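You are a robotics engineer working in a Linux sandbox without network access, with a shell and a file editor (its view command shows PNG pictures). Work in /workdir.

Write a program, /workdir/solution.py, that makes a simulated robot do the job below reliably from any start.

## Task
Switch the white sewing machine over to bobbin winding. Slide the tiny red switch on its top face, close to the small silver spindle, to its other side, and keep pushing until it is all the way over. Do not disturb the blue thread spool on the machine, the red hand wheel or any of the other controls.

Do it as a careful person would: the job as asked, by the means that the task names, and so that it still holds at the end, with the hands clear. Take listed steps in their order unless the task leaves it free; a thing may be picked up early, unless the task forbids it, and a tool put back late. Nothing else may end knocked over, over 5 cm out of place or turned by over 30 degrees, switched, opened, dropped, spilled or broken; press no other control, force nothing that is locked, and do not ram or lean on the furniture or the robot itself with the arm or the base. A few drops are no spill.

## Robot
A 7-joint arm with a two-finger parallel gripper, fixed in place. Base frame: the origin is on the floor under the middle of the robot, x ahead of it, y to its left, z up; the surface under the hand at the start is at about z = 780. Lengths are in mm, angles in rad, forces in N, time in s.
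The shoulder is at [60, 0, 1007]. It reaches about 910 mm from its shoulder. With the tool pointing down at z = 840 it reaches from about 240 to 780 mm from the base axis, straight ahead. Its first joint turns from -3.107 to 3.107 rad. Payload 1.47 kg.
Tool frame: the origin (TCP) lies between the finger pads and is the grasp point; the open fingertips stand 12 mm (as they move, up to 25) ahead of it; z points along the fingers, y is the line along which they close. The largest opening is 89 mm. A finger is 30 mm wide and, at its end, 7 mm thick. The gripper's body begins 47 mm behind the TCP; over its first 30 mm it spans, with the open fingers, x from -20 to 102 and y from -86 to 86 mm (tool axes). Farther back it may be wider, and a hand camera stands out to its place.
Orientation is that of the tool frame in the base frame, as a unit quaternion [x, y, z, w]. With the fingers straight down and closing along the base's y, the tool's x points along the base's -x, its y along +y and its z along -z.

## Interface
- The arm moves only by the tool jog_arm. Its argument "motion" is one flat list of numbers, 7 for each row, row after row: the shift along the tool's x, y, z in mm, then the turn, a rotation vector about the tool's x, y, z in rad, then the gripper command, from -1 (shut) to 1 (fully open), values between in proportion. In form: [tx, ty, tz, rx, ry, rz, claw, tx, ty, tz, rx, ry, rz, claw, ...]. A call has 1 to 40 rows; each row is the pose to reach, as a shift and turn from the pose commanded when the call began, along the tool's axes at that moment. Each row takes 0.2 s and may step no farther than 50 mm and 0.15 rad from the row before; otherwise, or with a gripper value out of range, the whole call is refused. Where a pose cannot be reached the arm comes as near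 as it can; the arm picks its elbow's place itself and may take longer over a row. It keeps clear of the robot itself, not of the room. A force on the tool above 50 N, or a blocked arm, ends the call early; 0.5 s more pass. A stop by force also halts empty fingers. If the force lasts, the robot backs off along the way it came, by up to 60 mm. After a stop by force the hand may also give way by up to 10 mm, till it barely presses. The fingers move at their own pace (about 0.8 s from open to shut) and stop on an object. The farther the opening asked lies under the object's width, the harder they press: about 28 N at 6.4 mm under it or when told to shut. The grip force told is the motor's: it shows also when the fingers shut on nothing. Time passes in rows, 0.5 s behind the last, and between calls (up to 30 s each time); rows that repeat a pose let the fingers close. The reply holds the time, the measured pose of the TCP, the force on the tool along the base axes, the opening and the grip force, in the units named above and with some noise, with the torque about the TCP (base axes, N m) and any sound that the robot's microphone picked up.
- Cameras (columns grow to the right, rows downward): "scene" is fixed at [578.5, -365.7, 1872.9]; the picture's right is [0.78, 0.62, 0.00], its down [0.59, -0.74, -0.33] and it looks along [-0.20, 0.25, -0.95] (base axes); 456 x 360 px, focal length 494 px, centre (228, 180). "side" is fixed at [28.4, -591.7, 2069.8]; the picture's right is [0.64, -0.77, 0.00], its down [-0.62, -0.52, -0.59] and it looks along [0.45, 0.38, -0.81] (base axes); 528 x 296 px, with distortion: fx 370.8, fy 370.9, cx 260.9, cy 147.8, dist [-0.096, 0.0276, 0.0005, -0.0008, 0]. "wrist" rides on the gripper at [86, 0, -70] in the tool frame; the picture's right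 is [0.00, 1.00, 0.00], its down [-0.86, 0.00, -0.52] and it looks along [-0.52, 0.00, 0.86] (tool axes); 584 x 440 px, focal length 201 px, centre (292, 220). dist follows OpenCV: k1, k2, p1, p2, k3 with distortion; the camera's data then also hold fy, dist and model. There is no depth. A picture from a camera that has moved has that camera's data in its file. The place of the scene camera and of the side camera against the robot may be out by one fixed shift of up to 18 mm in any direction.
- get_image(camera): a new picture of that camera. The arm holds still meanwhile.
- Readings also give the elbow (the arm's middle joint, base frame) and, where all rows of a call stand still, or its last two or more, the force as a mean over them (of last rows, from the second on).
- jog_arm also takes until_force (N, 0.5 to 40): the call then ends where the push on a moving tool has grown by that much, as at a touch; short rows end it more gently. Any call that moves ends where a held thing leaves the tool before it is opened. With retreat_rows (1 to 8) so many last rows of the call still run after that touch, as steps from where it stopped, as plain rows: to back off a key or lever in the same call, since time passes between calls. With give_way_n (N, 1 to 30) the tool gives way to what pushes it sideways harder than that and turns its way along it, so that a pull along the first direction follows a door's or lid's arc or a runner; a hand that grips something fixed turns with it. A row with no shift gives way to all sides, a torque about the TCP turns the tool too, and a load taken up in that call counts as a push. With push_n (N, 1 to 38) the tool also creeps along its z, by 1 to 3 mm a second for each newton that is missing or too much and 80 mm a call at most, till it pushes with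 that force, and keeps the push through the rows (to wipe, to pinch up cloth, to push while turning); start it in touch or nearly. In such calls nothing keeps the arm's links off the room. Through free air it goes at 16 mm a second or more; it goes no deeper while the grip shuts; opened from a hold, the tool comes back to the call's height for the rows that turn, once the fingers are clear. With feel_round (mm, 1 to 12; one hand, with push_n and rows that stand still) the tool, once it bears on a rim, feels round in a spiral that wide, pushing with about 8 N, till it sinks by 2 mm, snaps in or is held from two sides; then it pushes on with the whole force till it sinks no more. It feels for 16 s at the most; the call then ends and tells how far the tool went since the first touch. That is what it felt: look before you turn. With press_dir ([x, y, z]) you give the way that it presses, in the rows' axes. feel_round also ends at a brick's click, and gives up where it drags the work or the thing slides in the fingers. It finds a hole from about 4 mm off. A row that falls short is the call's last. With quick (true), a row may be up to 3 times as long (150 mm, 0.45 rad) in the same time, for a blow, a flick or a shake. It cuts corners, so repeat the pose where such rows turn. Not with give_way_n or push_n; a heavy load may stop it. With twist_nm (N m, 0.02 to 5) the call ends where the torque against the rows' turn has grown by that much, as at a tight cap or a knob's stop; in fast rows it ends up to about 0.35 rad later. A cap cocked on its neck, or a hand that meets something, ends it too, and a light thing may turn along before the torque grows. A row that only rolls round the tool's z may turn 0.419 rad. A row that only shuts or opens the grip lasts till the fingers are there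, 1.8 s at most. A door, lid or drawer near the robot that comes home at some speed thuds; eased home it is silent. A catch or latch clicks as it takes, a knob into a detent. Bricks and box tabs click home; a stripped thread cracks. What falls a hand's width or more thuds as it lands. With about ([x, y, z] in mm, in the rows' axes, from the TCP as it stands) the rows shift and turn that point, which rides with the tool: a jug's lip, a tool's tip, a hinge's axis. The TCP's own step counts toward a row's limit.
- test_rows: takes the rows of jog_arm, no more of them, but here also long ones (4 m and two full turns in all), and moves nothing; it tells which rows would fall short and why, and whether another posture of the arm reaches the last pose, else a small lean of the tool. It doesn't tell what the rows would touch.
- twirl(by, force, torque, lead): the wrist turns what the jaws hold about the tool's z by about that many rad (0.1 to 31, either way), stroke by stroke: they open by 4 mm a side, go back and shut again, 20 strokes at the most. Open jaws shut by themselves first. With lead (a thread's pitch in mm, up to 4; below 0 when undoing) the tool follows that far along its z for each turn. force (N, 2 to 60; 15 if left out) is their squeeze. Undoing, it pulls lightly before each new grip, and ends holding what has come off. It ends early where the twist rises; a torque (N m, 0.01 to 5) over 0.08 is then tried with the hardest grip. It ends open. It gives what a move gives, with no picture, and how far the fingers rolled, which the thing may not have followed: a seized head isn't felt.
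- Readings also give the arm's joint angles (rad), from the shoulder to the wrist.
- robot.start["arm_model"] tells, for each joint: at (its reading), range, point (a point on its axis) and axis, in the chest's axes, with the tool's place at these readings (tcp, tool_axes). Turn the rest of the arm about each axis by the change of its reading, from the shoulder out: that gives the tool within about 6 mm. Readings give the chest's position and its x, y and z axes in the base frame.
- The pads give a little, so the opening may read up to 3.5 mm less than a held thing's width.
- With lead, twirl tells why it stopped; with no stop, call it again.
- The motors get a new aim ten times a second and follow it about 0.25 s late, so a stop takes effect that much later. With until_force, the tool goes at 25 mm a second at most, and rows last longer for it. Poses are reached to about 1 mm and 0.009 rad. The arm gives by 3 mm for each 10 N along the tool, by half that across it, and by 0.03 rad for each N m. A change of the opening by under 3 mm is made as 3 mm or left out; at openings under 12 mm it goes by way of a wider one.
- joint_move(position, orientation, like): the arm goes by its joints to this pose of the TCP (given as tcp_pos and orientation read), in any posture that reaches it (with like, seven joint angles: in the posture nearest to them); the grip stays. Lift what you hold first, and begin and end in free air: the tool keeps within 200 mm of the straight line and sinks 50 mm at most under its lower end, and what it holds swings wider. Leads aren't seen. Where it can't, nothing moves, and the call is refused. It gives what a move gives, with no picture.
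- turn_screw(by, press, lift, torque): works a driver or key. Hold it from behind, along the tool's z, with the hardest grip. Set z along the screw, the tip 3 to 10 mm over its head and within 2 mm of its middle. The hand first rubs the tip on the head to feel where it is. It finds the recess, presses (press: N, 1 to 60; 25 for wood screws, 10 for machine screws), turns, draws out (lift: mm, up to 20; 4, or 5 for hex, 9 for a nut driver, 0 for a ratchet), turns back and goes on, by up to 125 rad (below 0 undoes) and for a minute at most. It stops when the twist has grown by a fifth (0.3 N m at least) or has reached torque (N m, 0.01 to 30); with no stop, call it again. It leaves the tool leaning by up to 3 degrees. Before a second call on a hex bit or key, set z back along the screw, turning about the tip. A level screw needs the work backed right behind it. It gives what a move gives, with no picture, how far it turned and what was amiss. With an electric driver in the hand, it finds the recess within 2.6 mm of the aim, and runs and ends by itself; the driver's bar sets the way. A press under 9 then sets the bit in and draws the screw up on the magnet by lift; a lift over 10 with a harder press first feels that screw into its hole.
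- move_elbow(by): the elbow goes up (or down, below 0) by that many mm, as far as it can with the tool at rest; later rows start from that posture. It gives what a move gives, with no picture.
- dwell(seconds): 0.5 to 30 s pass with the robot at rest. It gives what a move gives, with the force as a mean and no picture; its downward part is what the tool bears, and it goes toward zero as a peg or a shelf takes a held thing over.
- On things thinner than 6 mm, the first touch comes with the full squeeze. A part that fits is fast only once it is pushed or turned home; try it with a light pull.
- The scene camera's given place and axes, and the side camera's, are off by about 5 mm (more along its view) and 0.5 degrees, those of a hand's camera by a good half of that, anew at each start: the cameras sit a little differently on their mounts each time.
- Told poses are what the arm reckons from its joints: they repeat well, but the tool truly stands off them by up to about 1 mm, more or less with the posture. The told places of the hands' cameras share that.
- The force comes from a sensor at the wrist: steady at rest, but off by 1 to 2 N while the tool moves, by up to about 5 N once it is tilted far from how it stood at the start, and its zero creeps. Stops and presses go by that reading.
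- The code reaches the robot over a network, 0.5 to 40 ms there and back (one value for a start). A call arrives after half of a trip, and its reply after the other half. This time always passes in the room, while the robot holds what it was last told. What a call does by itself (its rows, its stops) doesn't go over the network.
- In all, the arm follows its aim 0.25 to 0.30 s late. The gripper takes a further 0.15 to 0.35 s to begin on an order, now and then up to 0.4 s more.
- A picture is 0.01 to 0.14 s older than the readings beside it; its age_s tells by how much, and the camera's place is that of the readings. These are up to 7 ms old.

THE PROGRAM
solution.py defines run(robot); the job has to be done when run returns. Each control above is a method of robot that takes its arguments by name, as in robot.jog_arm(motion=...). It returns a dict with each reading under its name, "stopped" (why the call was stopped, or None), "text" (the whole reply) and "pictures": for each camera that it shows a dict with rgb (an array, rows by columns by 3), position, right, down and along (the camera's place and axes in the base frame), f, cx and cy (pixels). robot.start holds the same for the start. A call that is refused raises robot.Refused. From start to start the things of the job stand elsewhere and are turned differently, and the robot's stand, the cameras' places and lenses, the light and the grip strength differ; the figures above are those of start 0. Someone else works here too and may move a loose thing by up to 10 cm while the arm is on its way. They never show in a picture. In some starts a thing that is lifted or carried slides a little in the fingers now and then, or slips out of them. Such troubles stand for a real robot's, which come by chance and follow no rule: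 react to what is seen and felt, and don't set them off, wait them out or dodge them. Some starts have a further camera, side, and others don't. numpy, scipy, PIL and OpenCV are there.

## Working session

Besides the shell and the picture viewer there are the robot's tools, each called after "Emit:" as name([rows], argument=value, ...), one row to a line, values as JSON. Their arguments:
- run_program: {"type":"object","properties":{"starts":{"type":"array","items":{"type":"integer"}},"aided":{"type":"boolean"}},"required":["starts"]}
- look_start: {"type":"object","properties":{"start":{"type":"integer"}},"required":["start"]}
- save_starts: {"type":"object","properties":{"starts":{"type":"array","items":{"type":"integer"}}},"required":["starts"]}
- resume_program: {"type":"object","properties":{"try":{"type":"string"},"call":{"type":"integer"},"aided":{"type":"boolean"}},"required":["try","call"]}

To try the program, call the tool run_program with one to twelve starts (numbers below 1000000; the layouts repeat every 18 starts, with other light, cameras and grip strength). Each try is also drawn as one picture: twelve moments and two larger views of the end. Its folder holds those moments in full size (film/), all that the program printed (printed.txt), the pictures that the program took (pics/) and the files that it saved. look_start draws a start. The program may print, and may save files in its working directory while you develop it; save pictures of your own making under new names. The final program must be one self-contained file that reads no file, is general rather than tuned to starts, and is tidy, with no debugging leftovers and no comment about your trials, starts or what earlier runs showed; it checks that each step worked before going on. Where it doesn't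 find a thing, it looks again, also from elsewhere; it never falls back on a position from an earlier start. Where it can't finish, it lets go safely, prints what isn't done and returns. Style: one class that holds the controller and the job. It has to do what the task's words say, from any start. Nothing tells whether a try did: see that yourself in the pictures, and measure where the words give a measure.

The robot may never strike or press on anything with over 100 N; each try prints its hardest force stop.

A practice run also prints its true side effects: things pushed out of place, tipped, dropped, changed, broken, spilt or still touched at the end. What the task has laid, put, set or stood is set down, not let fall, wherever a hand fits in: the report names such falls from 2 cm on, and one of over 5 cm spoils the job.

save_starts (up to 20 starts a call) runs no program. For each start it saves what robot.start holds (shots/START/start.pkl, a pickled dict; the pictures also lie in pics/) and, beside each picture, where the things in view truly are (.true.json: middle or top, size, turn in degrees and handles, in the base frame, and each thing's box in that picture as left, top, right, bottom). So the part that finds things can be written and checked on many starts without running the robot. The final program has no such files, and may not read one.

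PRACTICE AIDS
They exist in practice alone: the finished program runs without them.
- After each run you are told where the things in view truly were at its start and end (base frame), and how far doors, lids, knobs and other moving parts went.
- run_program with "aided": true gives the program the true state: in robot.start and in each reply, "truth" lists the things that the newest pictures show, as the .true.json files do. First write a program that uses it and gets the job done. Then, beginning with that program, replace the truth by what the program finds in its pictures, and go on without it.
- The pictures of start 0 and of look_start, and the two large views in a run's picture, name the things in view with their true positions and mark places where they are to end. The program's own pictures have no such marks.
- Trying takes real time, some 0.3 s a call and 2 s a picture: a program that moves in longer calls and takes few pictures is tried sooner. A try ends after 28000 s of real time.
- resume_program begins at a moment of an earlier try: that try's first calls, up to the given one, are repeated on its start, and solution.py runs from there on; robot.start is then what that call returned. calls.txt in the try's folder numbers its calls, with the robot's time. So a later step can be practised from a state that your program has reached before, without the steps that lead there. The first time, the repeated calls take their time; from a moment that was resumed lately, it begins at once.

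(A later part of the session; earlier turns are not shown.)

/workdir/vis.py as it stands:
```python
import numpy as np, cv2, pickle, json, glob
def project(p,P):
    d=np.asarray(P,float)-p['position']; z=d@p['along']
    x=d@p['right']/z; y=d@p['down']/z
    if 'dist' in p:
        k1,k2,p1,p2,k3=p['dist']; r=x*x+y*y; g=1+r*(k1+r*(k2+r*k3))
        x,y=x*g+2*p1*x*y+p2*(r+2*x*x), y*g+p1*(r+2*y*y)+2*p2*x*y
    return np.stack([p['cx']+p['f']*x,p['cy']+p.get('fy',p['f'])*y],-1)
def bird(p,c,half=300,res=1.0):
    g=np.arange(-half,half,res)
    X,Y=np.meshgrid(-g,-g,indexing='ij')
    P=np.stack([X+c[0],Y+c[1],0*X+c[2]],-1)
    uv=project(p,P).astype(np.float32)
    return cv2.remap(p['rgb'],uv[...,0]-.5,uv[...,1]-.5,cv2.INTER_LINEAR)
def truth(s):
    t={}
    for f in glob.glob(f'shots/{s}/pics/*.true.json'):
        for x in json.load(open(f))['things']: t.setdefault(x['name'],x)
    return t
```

View /workdir/pics/a.png

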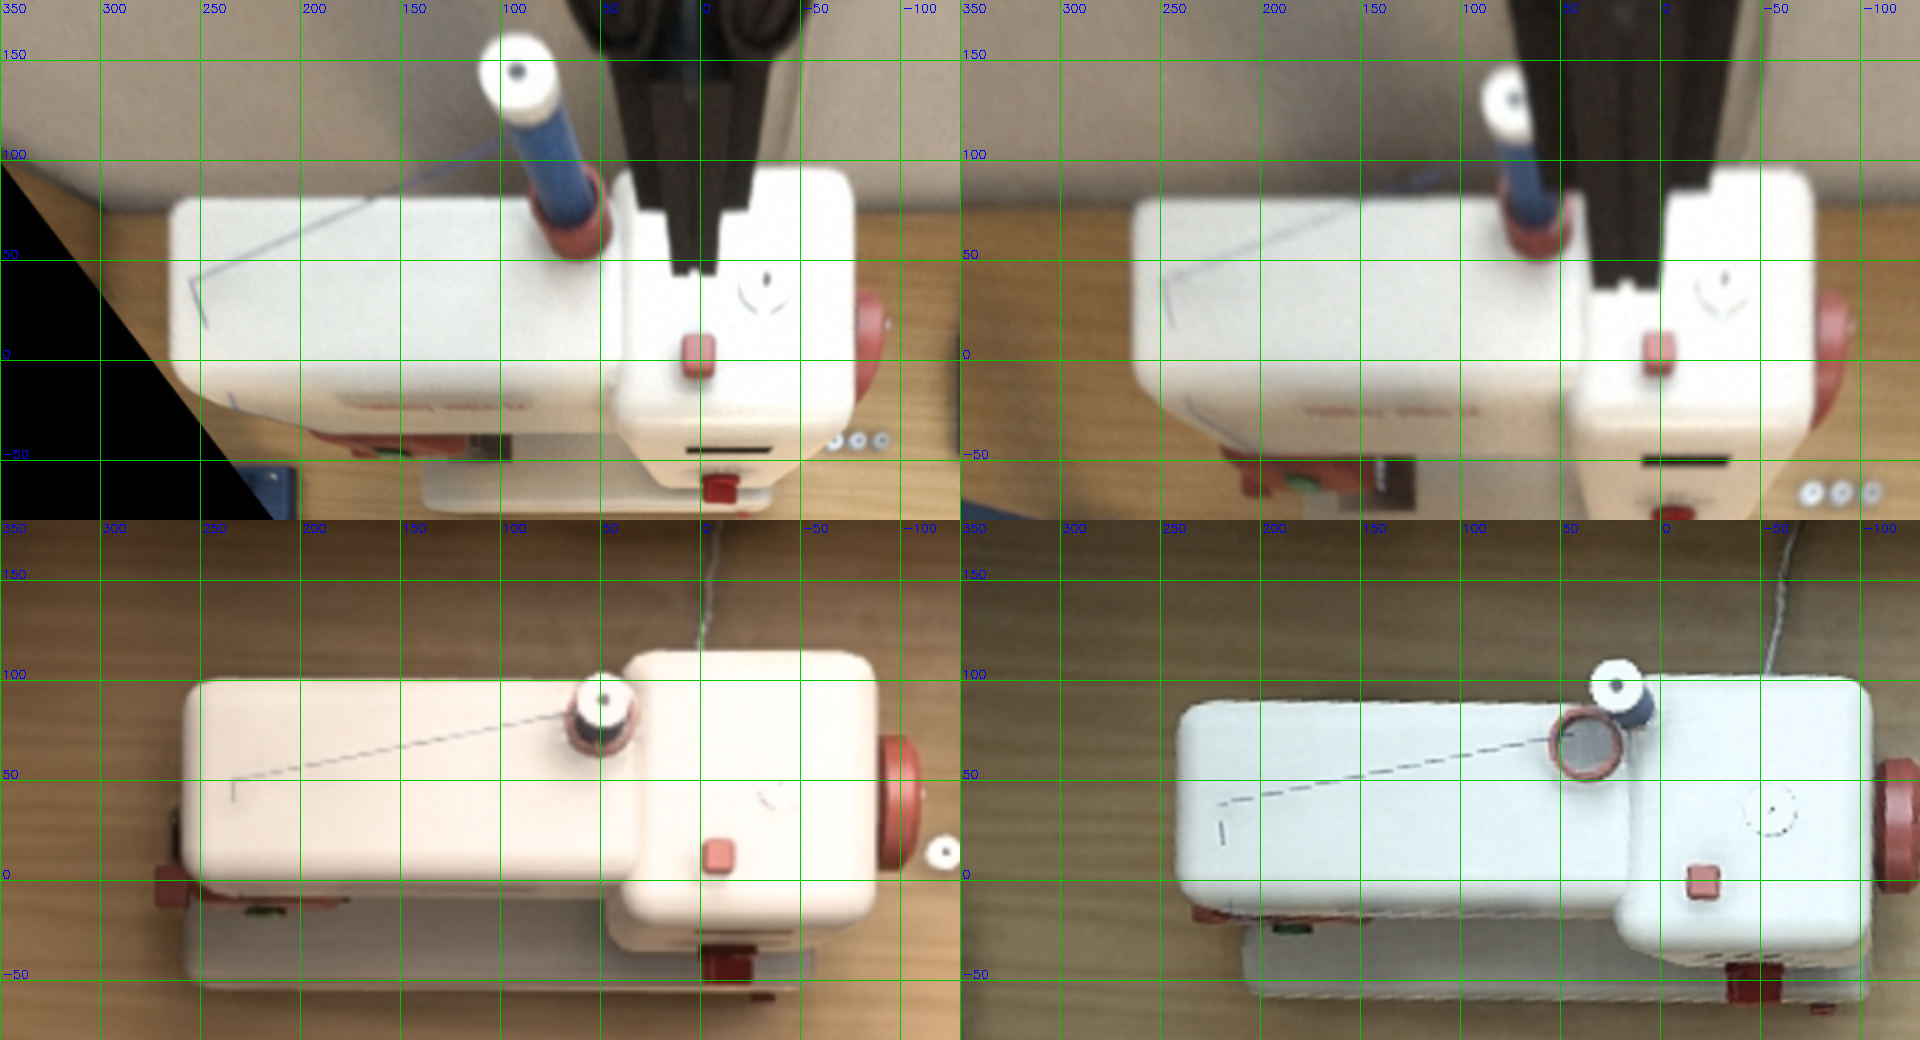

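```bash
cd /workdir; cat > solution.py <<'E'
"""Slide the bobbin winder switch of a sewing machine over to winding.

Lengths are in mm, angles in rad, forces in N. The machine's axes have their origin in
the middle of the switch: x points to the machine's back, y to its needle end, z up.
The switch slides along -y, towards the hand wheel.
"""
from itertools import combinations, product

import cv2
import numpy as np
from scipy.spatial.transform import Rotation

UP = np.array([0.0, 0.0, 1.0])

# The machine, in its own axes.
SWITCH_HALF_HEIGHT = 7.0
SWITCH_APPARENT_SIZE = 19.0
SWITCH_TRAVEL = 18.0
TOP_BLOCKS = ((-30.0, 100.0, -79.0, 40.0), (-13.0, 85.0, 20.0, 265.0))
SPOOL_RADIUS = 12.0
SPOOL_HEIGHT = 54.0

# The shut hand.
TIP_AHEAD = 25.0
TIP_HALF_WIDTH = 15.0
CONTACT_DISTANCE = 21.0
SHUT = -1.0


class Failure(Exception):
    """A step that did not work."""


class WinderSwitchJob:
    """Finds the switch, pushes it over with the shut fingertips and checks the result."""

    # ------------------------------------------------------------------ cameras

    @staticmethod
    def project(view, points):
        offset = np.asarray(points, float) - view["position"]
        depth = np.maximum(offset @ view["along"], 1e-3)
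        x, y = offset @ view["right"] / depth, offset @ view["down"] / depth
        if view.get("dist") is not None:
            k1, k2, p1, p2, k3 = view["dist"][:5]
            r2 = np.minimum(x * x + y * y, 2.0)
            gain = 1 + r2 * (k1 + r2 * (k2 + r2 * k3))
            x, y = (x * gain + 2 * p1 * x * y + p2 * (r2 + 2 * x * x),
                    y * gain + 2 * p2 * x * y + p1 * (r2 + 2 * y * y))
        return np.stack([view["cx"] + view["f"] * x - 0.5,
                         view["cy"] + view.get("fy", view["f"]) * y - 0.5], -1)

    @staticmethod
    def ray(view, pixel):
        xy = np.array([(pixel[0] + 0.5 - view["cx"]) / view["f"],
                       (pixel[1] + 0.5 - view["cy"]) / view.get("fy", view["f"])])
        if view.get("dist") is not None:
            xy = cv2.undistortPoints(xy.reshape(1, 1, 2), np.eye(3), np.asarray(view["dist"], float)).ravel()
        direction = view["along"] + xy[0] * view["right"] + xy[1] * view["down"]
        return direction / np.linalg.norm(direction)

    def sample(self, view, layer, points):
        """A picture layer's values where the points appear; NaN outside the picture."""
        pixels = np.rint(np.clip(self.project(view, points), -1, 1e5)).astype(int)
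        height, width = layer.shape
        cols, rows = pixels[..., 0], pixels[..., 1]
        inside = (cols >= 0) & (cols < width) & (rows >= 0) & (rows < height)
        return np.where(inside, layer[rows.clip(0, height - 1), cols.clip(0, width - 1)], np.nan)

    def analyse(self, picture, on_hand):
        """A picture with its colour layers and its red spots."""
        view = dict(picture, on_hand=on_hand)
        for key in ("position", "right", "down", "along"):
            view[key] = np.asarray(view[key], float)
        rgb = cv2.GaussianBlur(np.asarray(picture["rgb"], np.float32), (0, 0), 0.7)
        view["white"] = rgb.min(axis=2)
        brightest = view["white"] >= np.percentile(view["white"], 97)
        logs = np.log(rgb + 10) - np.log(np.median(rgb[brightest], axis=0) + 10)
        red, green, blue = np.moveaxis(logs, 2, 0)
        view["red"] = red - green - 0.7 * np.maximum(green - blue, 0)
        view["blue"] = np.where(rgb[..., 2] > 30, blue - red, 0)
        view["spots"] = self.red_spots(view)
        return view

    def red_spots(self, view):
        """Compact red spots with white all round them."""
        spots = []
        bright = np.percentile(view["white"], 98)
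        for level in (0.17, 0.11, 0.26, 0.38):
            count, labels, stats, middles = cv2.connectedComponentsWithStats((view["red"] > level).astype(np.uint8))
            for index in range(1, count):
                left, top, width, height, area = stats[index]
                if not 8 <= area <= 2500 or area < 0.5 * width * height or max(width, height) > 2 * min(width, height):
                    continue
                size = np.sqrt(area)
                if any(np.linalg.norm(middles[index] - spot["pixel"]) < 0.6 * spot["size"] for spot in spots):
                    continue
                reach = int(2 + size / 3)
                window = np.s_[max(top - reach, 0):top + height + reach, max(left - reach, 0):left + width + reach]
                spot = labels[window] == index
                distance = cv2.distanceTransform((~spot).astype(np.uint8), cv2.DIST_L2, 3)
                ring = (distance > 1.5) & (distance <= reach)
                white = view["white"][window]
                around = np.median(white[ring])
                contrast = np.median(view["red"][window][spot]) - np.median(view["red"][window][ring])
                if around < 0.55 * bright or around < 1.12 * np.median(white[spot]) or contrast < 0.1:
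                    continue
                ray = self.ray(view, middles[index])
                spots.append({"view": view, "pixel": middles[index], "size": size, "ray": ray,
                              "angle": size / view["f"] * (ray @ view["along"]) ** 1.5,
                              "white": np.percentile(white[ring], 75),
                              "whole": np.mean(white[ring] > 0.4 * around) > 0.93})
        return spots

    # ------------------------------------------------------------------ finding things

    @staticmethod
    def machine_axes(heading):
        return Rotation.from_rotvec(heading * UP).as_matrix()

    @staticmethod
    def top_outline():
        """Points just inside and just outside the rim of the machine's top face."""
        x, y = np.meshgrid(np.arange(-50.0, 121.0, 3.0), np.arange(-100.0, 286.0, 3.0))
        inset = np.max([np.minimum(np.minimum(x - x0, x1 - x), np.minimum(y - y0, y1 - y))
                        for x0, x1, y0, y1 in TOP_BLOCKS], axis=0)
        points = np.stack([x, y, np.full_like(x, -SWITCH_HALF_HEIGHT - 3)], -1)
        return points[(inset > 1) & (inset < 16)][::3], points[(inset < -1) & (inset > -16)][::3]

    @staticmethod
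    def intersect(spots):
        """The point nearest to the spots' rays; those of the hand camera count most."""
        matrix, vector = np.zeros((3, 3)), np.zeros(3)
        for spot in spots:
            across = (np.eye(3) - np.outer(spot["ray"], spot["ray"])) * (1.0 if spot["view"]["on_hand"] else 0.1)
            matrix += across
            vector += across @ spot["view"]["position"]
        return np.linalg.solve(matrix, vector)

    @staticmethod
    def mismatch(spot, point):
        """Below 1 where the spot may be a switch at that point, by its place and size."""
        offset = point - spot["view"]["position"]
        distance = offset @ spot["ray"]
        if distance < 50:
            return np.inf
        allowed = 4 + 0.025 * distance if spot["view"]["on_hand"] else 45
        return max(np.linalg.norm(offset - distance * spot["ray"]) / allowed,
                   abs(np.log(spot["angle"] * distance / SWITCH_APPARENT_SIZE)) / 0.45)

    def outline_fit(self, spots, point, headings):
        """For each heading, how well a white top face round the point explains the pictures."""
        turns = Rotation.from_rotvec(np.outer(headings, UP)).as_matrix()
        total = np.zeros(len(headings))
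        for spot in spots:
            view = spot["view"]
            anchor = view["position"] + spot["ray"] * ((point - view["position"]) @ spot["ray"])
            layer = np.minimum(view["white"] / spot["white"], 1.0) ** 2
            for sign, rim in zip((1, -1), self.top_outline()):
                values = self.sample(view, layer, anchor + np.einsum("hij,nj->hni", turns, rim))
                total += sign * np.nan_to_num(values, nan=0.5).mean(axis=1)
        return total

    def find_switch(self, views):
        """The switch's middle and the machine's heading, or None where the views don't tell."""
        best, tried = None, set()
        for first, second in combinations(views, 2):
            for pair in product(first["spots"], second["spots"]):
                if abs(pair[0]["ray"] @ pair[1]["ray"]) > np.cos(0.2):
                    continue
                point = self.intersect(pair)
                if max(self.mismatch(spot, point) for spot in pair) > 1:
                    continue
                spots = [min(view["spots"], key=lambda spot: self.mismatch(spot, point))
                         for view in views if view["spots"]]
                spots = [spot for spot in spots if self.mismatch(spot, point) <= 1]
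                key = tuple(map(id, spots))
                if key in tried:
                    continue
                tried.add(key)
                point = self.intersect(spots)
                headings = np.radians(np.arange(-180, 180, 3))
                heading = headings[np.argmax(self.outline_fit(spots, point, headings))]
                headings = heading + np.radians(np.arange(-3, 3.1, 0.5))
                fits = self.outline_fit(spots, point, headings)
                if getattr(self,'dbg',None) is not None: self.dbg.append((fits.max(),len(spots),point,headings[np.argmax(fits)]))
                if fits.max() > 0.2 * len(spots) and (best is None or fits.max() > best[0]):
                    best = (fits.max(), point, headings[np.argmax(fits)])
        return best and best[1:]
E
cat > ev.py <<'E'
import sys,time
from vis import *
import solution as S
j=S.WinderSwitchJob.__new__(S.WinderSwitchJob)
cams=sys.argv[1].split(',')
for s in sorted(int(x.split('/')[1]) for x in glob.glob('shots/*')):
    d=pickle.load(open(f'shots/{s}/start.pkl','rb')); sw=np.array(truth(s)['bobbin winder switch']['centre'])
    t0=time.time()
    vs=[j.analyse(d['pictures'][c],c=='wrist') for c in cams]
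    j.dbg=[]
    r=j.find_switch(vs)
    hit=[]
    for v in vs:
        m=[(j.mismatch(p,sw),p) for p in v['spots']]
        m=min(m,key=lambda x:x[0]) if m else None
        hit.append(f"{len(v['spots'])}:"+('--' if m is None or m[0]>1.2 else '%.1f/%.0f'%(m[0],m[1]['angle']*np.linalg.norm(sw-v['position']))))
    good=[x for x in j.dbg if np.linalg.norm(x[2]-sw)<45]; bad=[x for x in j.dbg if np.linalg.norm(x[2]-sw)>=45]
    print(s,' '.join(hit),None if r is None else (np.round(r[0]-sw).astype(int).tolist(),round(float(np.degrees(r[1])),1)),'good',['%.2f/%d'%(x[0]/x[1],x[1]) for x in good],'bad',['%.2f/%d'%(x[0]/x[1],x[1]) for x in bad],'%.1fs'%(time.time()-t0))
E
python3 ev.py scene,side,wrist
```

```text
0 2:0.5/15 2:0.7/14 2:-- ([-10, 0, 12], -2.0) good ['0.57/2'] bad ['0.16/2'] 0.1s
1 2:0.6/14 2:1.1/12 6:-- None good [] bad ['0.19/2'] 0.1s
2 1:0.5/15 2:0.7/14 2:-- ([-1, -21, -10], -2.5) good ['0.51/2'] bad ['0.22/2', '0.18/2', '0.15/2'] 0.2s
3 3:0.4/16 2:0.5/15 4:1.1/11 ([4, 3, 0], 0.0) good ['0.32/2', '0.55/2'] bad ['0.31/2', '0.12/2', '0.11/2', '0.10/2', '0.27/2'] 0.3s
4 2:0.8/13 2:1.0/12 4:0.6/14 ([11, -4, 2], -0.5) good ['0.55/2', '0.52/2'] bad ['0.25/2', '0.08/2', '0.09/2', '0.14/2'] 0.2s
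5 3:0.4/16 2:0.4/16 5:1.2/11 ([1, -10, 8], -2.0) good ['0.53/2', '0.27/2'] bad ['0.22/2', '0.14/2', '0.21/2', '0.08/2'] 0.2s
6 1:0.7/14 2:0.5/15 2:-- ([-8, -2, 7], -2.0) good ['0.56/2', '0.31/2'] bad ['0.26/2', '0.22/2'] 0.2s
7 2:1.0/12 3:0.6/14 3:-- ([11, -8, 8], -0.5) good ['0.58/2'] bad ['0.15/2', '0.29/2', '0.18/2'] 0.2s
8 2:0.7/14 2:0.6/14 3:1.0/12 ([-7, 1, -1], -1.5) good ['0.50/3'] bad ['0.24/2', '0.19/2'] 0.2s
9 3:0.5/15 2:0.6/15 3:-- ([-5, -6, 8], 0.0) good ['0.62/2'] bad ['0.27/2', '0.41/2', '0.20/2', '0.21/2'] 0.2s
10 2:0.5/15 2:0.7/14 4:-- ([10, 6, 6], -1.5) good ['0.67/2'] bad ['0.29/2', '0.19/2'] 0.2s
11 1:0.6/15 4:1.1/12 2:0.9/12 ([28, 32, -29], -2.0) good [] bad ['0.34/2', '0.23/2', '0.18/2', '0.20/2'] 0.2s
12 1:0.6/15 2:0.6/14 2:-- ([-6, -6, 5], -1.5) good ['0.61/2'] bad [] 0.1s
13 1:0.6/14 2:0.7/14 1:-- ([10, -5, 9], -1.5) good ['0.54/2'] bad ['0.25/2'] 0.1s
14 3:0.5/15 3:0.8/13 3:1.1/12 ([-12, 3, 8], -0.5) good ['0.50/2'] bad ['0.26/2', '0.25/2', '0.08/2', '0.16/3', '0.18/3', '0.17/2'] 0.3s
15 3:0.6/15 3:0.4/16 2:-- ([-7, 1, -2], -2.0) good ['0.57/2'] bad ['0.17/2'] 0.1s
16 2:0.5/15 2:0.6/14 6:0.7/14 ([-4, 7, 7], -0.5) good ['0.48/3'] bad ['0.23/2', '0.18/2', '0.17/3', '0.15/2'] 0.2s
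17 1:0.4/16 2:0.7/14 1:-- ([7, -7, 5], -1.5) good ['0.58/2'] bad ['0.28/2', '0.15/2'] 0.1s
18 1:0.5/15 1:0.8/13 1:-- ([2, 9, 10], 0.0) good ['0.56/2'] bad [] 0.1s
19 2:0.5/15 2:0.6/15 1:-- ([-9, -4, 17], -2.0) good ['0.50/2'] bad ['0.27/2'] 0.1s
20 2:0.6/14 3:0.7/14 1:-- ([-5, 7, 4], -2.0) good ['0.49/2'] bad ['0.31/2'] 0.1s
21 2:0.7/14 2:-- 1:-- ([2, 18, 55], -1.5) good [] bad ['0.29/2'] 0.1s
22 1:0.6/14 1:-- 2:-- None good [] bad [] 0.1s
23 2:0.5/15 3:0.6/14 2:-- ([12, -9, -4], -1.5) good ['0.60/2'] bad ['0.21/2', '0.25/2', '0.19/2'] 0.2s
24 1:0.6/15 2:1.1/12 3:-- ([-4, 29, 52], -1.0) good [] bad ['0.32/2', '0.17/2', '0.21/2'] 0.1s
25 2:0.4/16 3:0.5/15 4:-- ([-9, 7, -6], -1.5) good ['0.52/2'] bad ['0.12/3', '0.21/2', '0.16/2'] 0.2s
26 2:0.5/15 2:0.5/15 3:0.9/12 ([-2, 0, -1], -1.0) good ['0.53/3'] bad ['0.27/2', '0.17/2'] 0.2s
27 1:0.5/15 2:0.7/14 5:0.7/14 ([-2, 2, 0], -1.0) good ['0.46/3'] bad ['0.24/2', '0.16/2'] 0.1s
28 2:1.1/12 2:0.6/15 1:-- ([254, 183, 103], -170.5) good [] bad ['0.21/2'] 0.1s
29 1:0.6/15 2:0.7/14 2:-- ([5, 7, 18], -2.0) good ['0.50/2'] bad ['0.28/2', '0.21/2', '0.11/2'] 0.2s
30 3:-- 1:0.7/14 1:-- ([31, -86, -95], -5.0) good [] bad ['0.26/2', '0.21/2', '0.24/2'] 0.1s
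31 2:0.5/15 2:0.5/15 2:-- ([-6, 7, 12], -1.5) good ['0.61/2'] bad ['0.30/2', '0.25/2', '0.21/2'] 0.2s
32 2:0.4/16 3:1.0/12 4:0.7/14 ([2, -3, -6], 0.0) good ['0.49/3'] bad ['0.12/2', '0.16/2'] 0.2s
33 1:0.7/14 2:1.0/12 1:-- None good [] bad [] 0.1s
34 1:0.5/15 2:0.7/14 1:-- ([-7, 6, 9], -1.5) good ['0.58/2'] bad ['0.32/2', '0.16/2'] 0.1s
35 2:0.8/13 2:0.8/14 3:-- ([3, -1, -5], -1.0) good ['0.63/2'] bad ['0.11/2', '0.18/2'] 0.1s
36 3:0.6/15 4:0.4/16 4:-- ([-11, -1, -5], -2.0) good ['0.55/2', '0.33/2'] bad ['0.14/2', '0.15/2'] 0.2s
37 1:0.6/15 1:0.6/14 1:-- ([5, -1, -4], -1.5) good ['0.59/2'] bad [] 0.1s
38 2:0.7/14 2:0.7/14 3:-- ([-3, -4, 10], -1.5) good ['0.49/2'] bad ['0.23/2'] 0.1s
39 1:0.5/15 2:0.9/13 1:-- ([8, -1, -12], -2.0) good ['0.53/2'] bad ['0.25/2'] 0.1s
40 2:-- 2:0.5/15 3:-- None good [] bad [] 0.1s
41 2:0.6/14 4:0.5/15 1:-- ([-7, 0, -6], -3.0) good ['0.56/2'] bad ['0.14/2'] 0.1s
42 2:0.6/15 2:0.4/16 8:0.7/14 ([0, -5, -4], -1.5) good ['0.50/3', '0.27/2'] bad ['0.17/2'] 0.2s
43 1:0.6/15 2:0.7/14 3:-- ([2, 10, -3], -2.0) good ['0.55/2'] bad ['0.31/2'] 0.1s
44 5:0.5/15 1:0.5/15 4:-- ([2, -2, -7], -1.5) good ['0.31/2', '0.57/2'] bad ['0.20/2', '0.14/2', '0.15/2'] 0.2s
45 2:0.8/13 2:0.8/13 2:-- ([-6, 2, 1], -2.0) good ['0.51/2'] bad [] 0.1s
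46 1:0.6/15 3:0.7/14 1:-- ([-12, -6, 11], -1.5) good ['0.59/2'] bad ['0.28/2'] 0.1s
47 4:0.9/13 2:0.5/15 2:-- ([7, -6, -11], -1.5) good ['0.54/2'] bad ['0.19/2', '0.21/2', '0.18/2'] 0.2s
48 1:0.5/15 2:0.6/14 2:-- ([-1, 3, 4], -1.0) good ['0.60/2'] bad ['0.32/2', '0.23/2', '0.19/2'] 0.2s
49 1:-- 3:0.7/14 1:-- None good [] bad [] 0.0s
50 2:0.7/14 1:-- 2:-- ([-12, 9, 92], -1.0) good [] bad ['0.24/2', '0.16/2'] 0.1s
51 2:0.7/14 4:0.6/15 1:-- ([2, 9, -6], -2.0) good ['0.60/2'] bad [] 0.1s
52 3:0.5/15 2:0.6/15 2:-- ([-14, 0, 5], -2.0) good ['0.54/2'] bad ['0.27/2', '0.17/2'] 0.1s
53 2:0.6/15 3:1.1/12 1:-- ([-11, 2, 64], 0.0) good [] bad ['0.31/2', '0.18/2'] 0.1s
54 2:0.5/15 2:0.8/13 4:-- ([-3, -8, 4], -1.5) good ['0.56/2'] bad ['0.14/2'] 0.1s
55 3:1.0/12 2:0.6/15 1:-- ([4, -4, 3], -1.0) good ['0.54/2'] bad ['0.28/2', '0.18/2'] 0.1s
56 1:0.6/15 1:0.8/13 0:-- ([2, 10, 10], -1.5) good ['0.58/2'] bad [] 0.1s
57 2:0.6/14 3:0.6/15 3:-- ([7, 5, -7], -2.0) good ['0.63/2'] bad ['0.31/2', '0.15/3', '0.20/2'] 0.2s
58 1:0.5/15 2:0.8/13 1:-- ([12, 6, 2], -1.5) good ['0.61/2'] bad ['0.30/2', '0.20/2'] 0.1s
59 1:0.5/15 2:0.8/13 4:-- ([10, 6, 3], -1.0) good ['0.59/2'] bad ['0.25/2', '0.06/2', '0.08/2'] 0.2s
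60 1:0.4/16 1:0.8/14 2:-- ([0, 8, 9], -1.0) good ['0.61/2'] bad ['0.26/2'] 0.1s
61 1:-- 3:0.8/13 1:-- None good [] bad [] 0.1s
62 2:-- 2:0.9/13 1:-- None good [] bad ['0.19/2'] 0.1s
63 1:0.6/15 2:0.6/14 3:-- ([-6, -11, -4], -1.5) good ['0.56/2'] bad ['0.26/2', '0.20/2', '0.17/2'] 0.2s
64 3:0.6/15 2:0.9/13 1:-- ([5, -10, 5], -1.0) good ['0.68/2'] bad ['0.20/2'] 0.1s
65 1:0.5/15 3:0.6/15 3:-- ([-4, 2, 5], -1.0) good ['0.65/2'] bad ['0.17/2'] 0.1s
66 1:0.7/14 2:0.9/13 2:0.9/13 ([4, -5, -5], -1.0) good ['0.51/3'] bad ['0.23/2', '0.12/2', '0.17/2'] 0.2s
67 2:0.7/14 2:0.8/13 0:-- ([-16, -2, 14], -1.0) good ['0.63/2'] bad ['0.23/2'] 0.1s
68 2:0.6/15 2:0.3/16 3:1.1/12 ([-7, 6, 10], -1.5) good ['0.59/2'] bad ['0.30/2', '0.23/2'] 0.1s
69 2:0.6/15 2:0.7/14 3:-- ([7, 11, 20], -1.5) good ['0.57/2'] bad ['0.28/2', '0.23/2', '0.12/2'] 0.2s
70 2:-- 2:0.7/14 2:-- None good [] bad [] 0.1s
71 2:0.5/15 2:1.0/12 2:-- ([34, 22, -48], -3.0) good [] bad ['0.31/2', '0.21/2'] 0.1s
72 2:0.7/14 2:0.7/14 4:-- ([1, -6, -9], -0.5) good ['0.50/2'] bad ['0.26/2', '0.22/2', '0.12/2'] 0.2s
73 3:0.6/15 2:0.7/14 3:-- ([5, -4, 6], -1.5) good ['0.52/2'] bad ['0.13/3'] 0.1s
74 2:0.5/15 3:0.6/14 2:-- ([-9, 13, 13], -2.0) good ['0.50/2', '0.29/2'] bad ['0.14/2', '0.17/2'] 0.2s
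75 2:1.1/11 3:0.6/14 3:-- None good [] bad ['0.20/2'] 0.1s
76 2:0.7/14 2:0.6/14 2:-- ([-8, 2, -3], -1.0) good ['0.61/2'] bad ['0.32/2', '0.32/2', '0.19/2'] 0.2s
77 3:-- 1:1.2/11 2:-- None good [] bad [] 0.1s
```

```bash
cd /workdir; cat > crops.py <<'E'
import sys
from vis import *
import solution as S
from PIL import Image
j=S.WinderSwitchJob.__new__(S.WinderSwitchJob)
items=[(s,'wrist') for s in (0,1,2,6,7,9,12,15,17,19,23,28,30,31,33,37)]+[(s,'scene') for s in (30,40,49,61,62,70,77,28)]+[(s,'side') for s in (21,22,50,77)]
T=[]
for s,c in items:
    d=pickle.load(open(f'shots/{s}/start.pkl','rb')); sw=np.array(truth(s)['bobbin winder switch']['centre'])
    v=j.analyse(d['pictures'][c],c=='wrist'); u=np.rint(j.project(v,sw)).astype(int)
    pad=lambda a: np.pad(a,[(60,60),(60,60)]+[(0,0)]*(a.ndim-2))[u[1]+42:u[1]+78,u[0]+42:u[0]+78]
    a=cv2.resize(pad(v['rgb']),None,fx=5,fy=5,interpolation=0)
    r=cv2.resize(pad(v['red']),None,fx=5,fy=5,interpolation=0)
    r=cv2.applyColorMap(np.clip((r+.1)/.6*255,0,255).astype(np.uint8),cv2.COLORMAP_JET)[...,::-1]
    t=np.hstack([a,r]).copy(); cv2.putText(t,f'{s} {c}',(2,14),0,.5,(0,255,0)); T.append(t)
Image.fromarray(np.vstack([np.hstack(T[i:i+4]) for i in range(0,len(T),4)])).save('pics/a.png')
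E
python3 crops.py
```

```text
(no output)
```

View /workdir/pics/a.png

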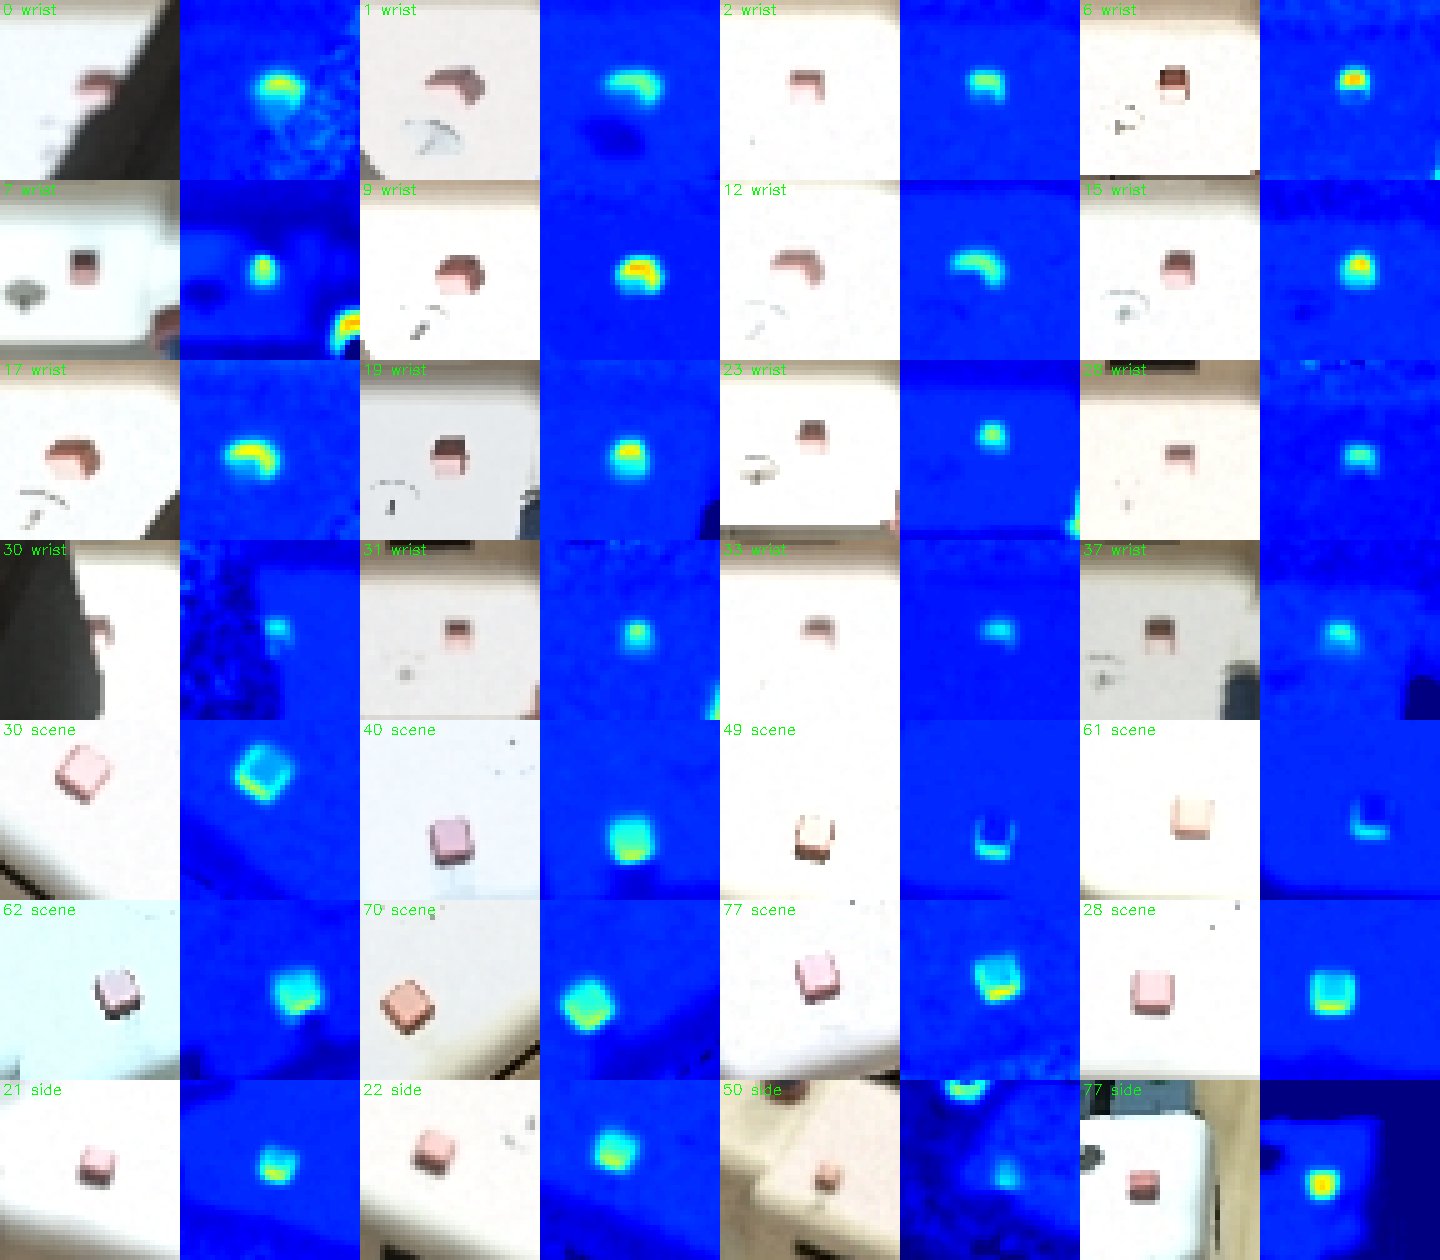

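```bash
cd /workdir; cp solution.py draft.py; cat > solution.py <<'E'
import numpy as np, pickle
from scipy.spatial.transform import Rotation as Rot

class J:
    def __init__(s, robot):
        s.r=robot; s.last=robot.start; s.claw=-1.0; s.n=0
    @property
    def p(s): return np.array(s.last['tcp_pos'],float)
    @property
    def R(s): return Rot.from_quat(s.last['orientation'])
    def rows(s,p,R,step=30,hold=1):
        R0=s.R
        d=R0.inv().apply(np.array(p)-s.p); w=(R0.inv()*R).as_rotvec()
        n=int(max(1,np.ceil(np.linalg.norm(d)/step),np.ceil(np.linalg.norm(w)/0.12)))
        rows=[[*(d*k/n),*(w*k/n),s.claw] for k in range(1,n+1)]
        rows+= [rows[-1]]*hold
        return [float(x) for r in rows for x in r]
    def move(s,p,R,step=30,hold=1,**kw):
        s.last=s.r.jog_arm(motion=s.rows(p,R,step,hold),**kw)
        print('move',np.round(s.p-p,1),s.last['stopped'],s.last['joint angles'])
        return s.last
    def pic(s,c='wrist'):
        o=s.r.get_image(camera=c); s.n+=1
        pickle.dump(o,open(f'v{s.n}.pkl','wb'))
        return o

def run(robot):
    j=J(robot)
    sw=np.array([x for x in robot.start['truth'] if 'switch' in x['name']][0]['centre'])
    D=Rot.from_quat([0,1,0,0])*Rot.from_rotvec([0,-0.26,0])
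    P=sw+[-110,0,160]
    t=robot.test_rows(motion=j.rows(P,D)); print({k:v for k,v in t.items() if k!='text'},t['text'][-500:])
    az=np.arctan2(P[1],P[0]-60)
    j.move(j.p,j.R)
    j.last=robot.joint_move(position=P.tolist(),orientation=D.as_quat().tolist(),like=[az,0,0,1.0,0,1.5,np.pi+az])
    print(j.last['text'])
    j.pic()
    for o in ([-25,-45,90],[-25,45,90],[-20,0,80],[-5,30,50]):
        j.move(sw+o,D); j.pic()
E
```

```text
(no output)
```

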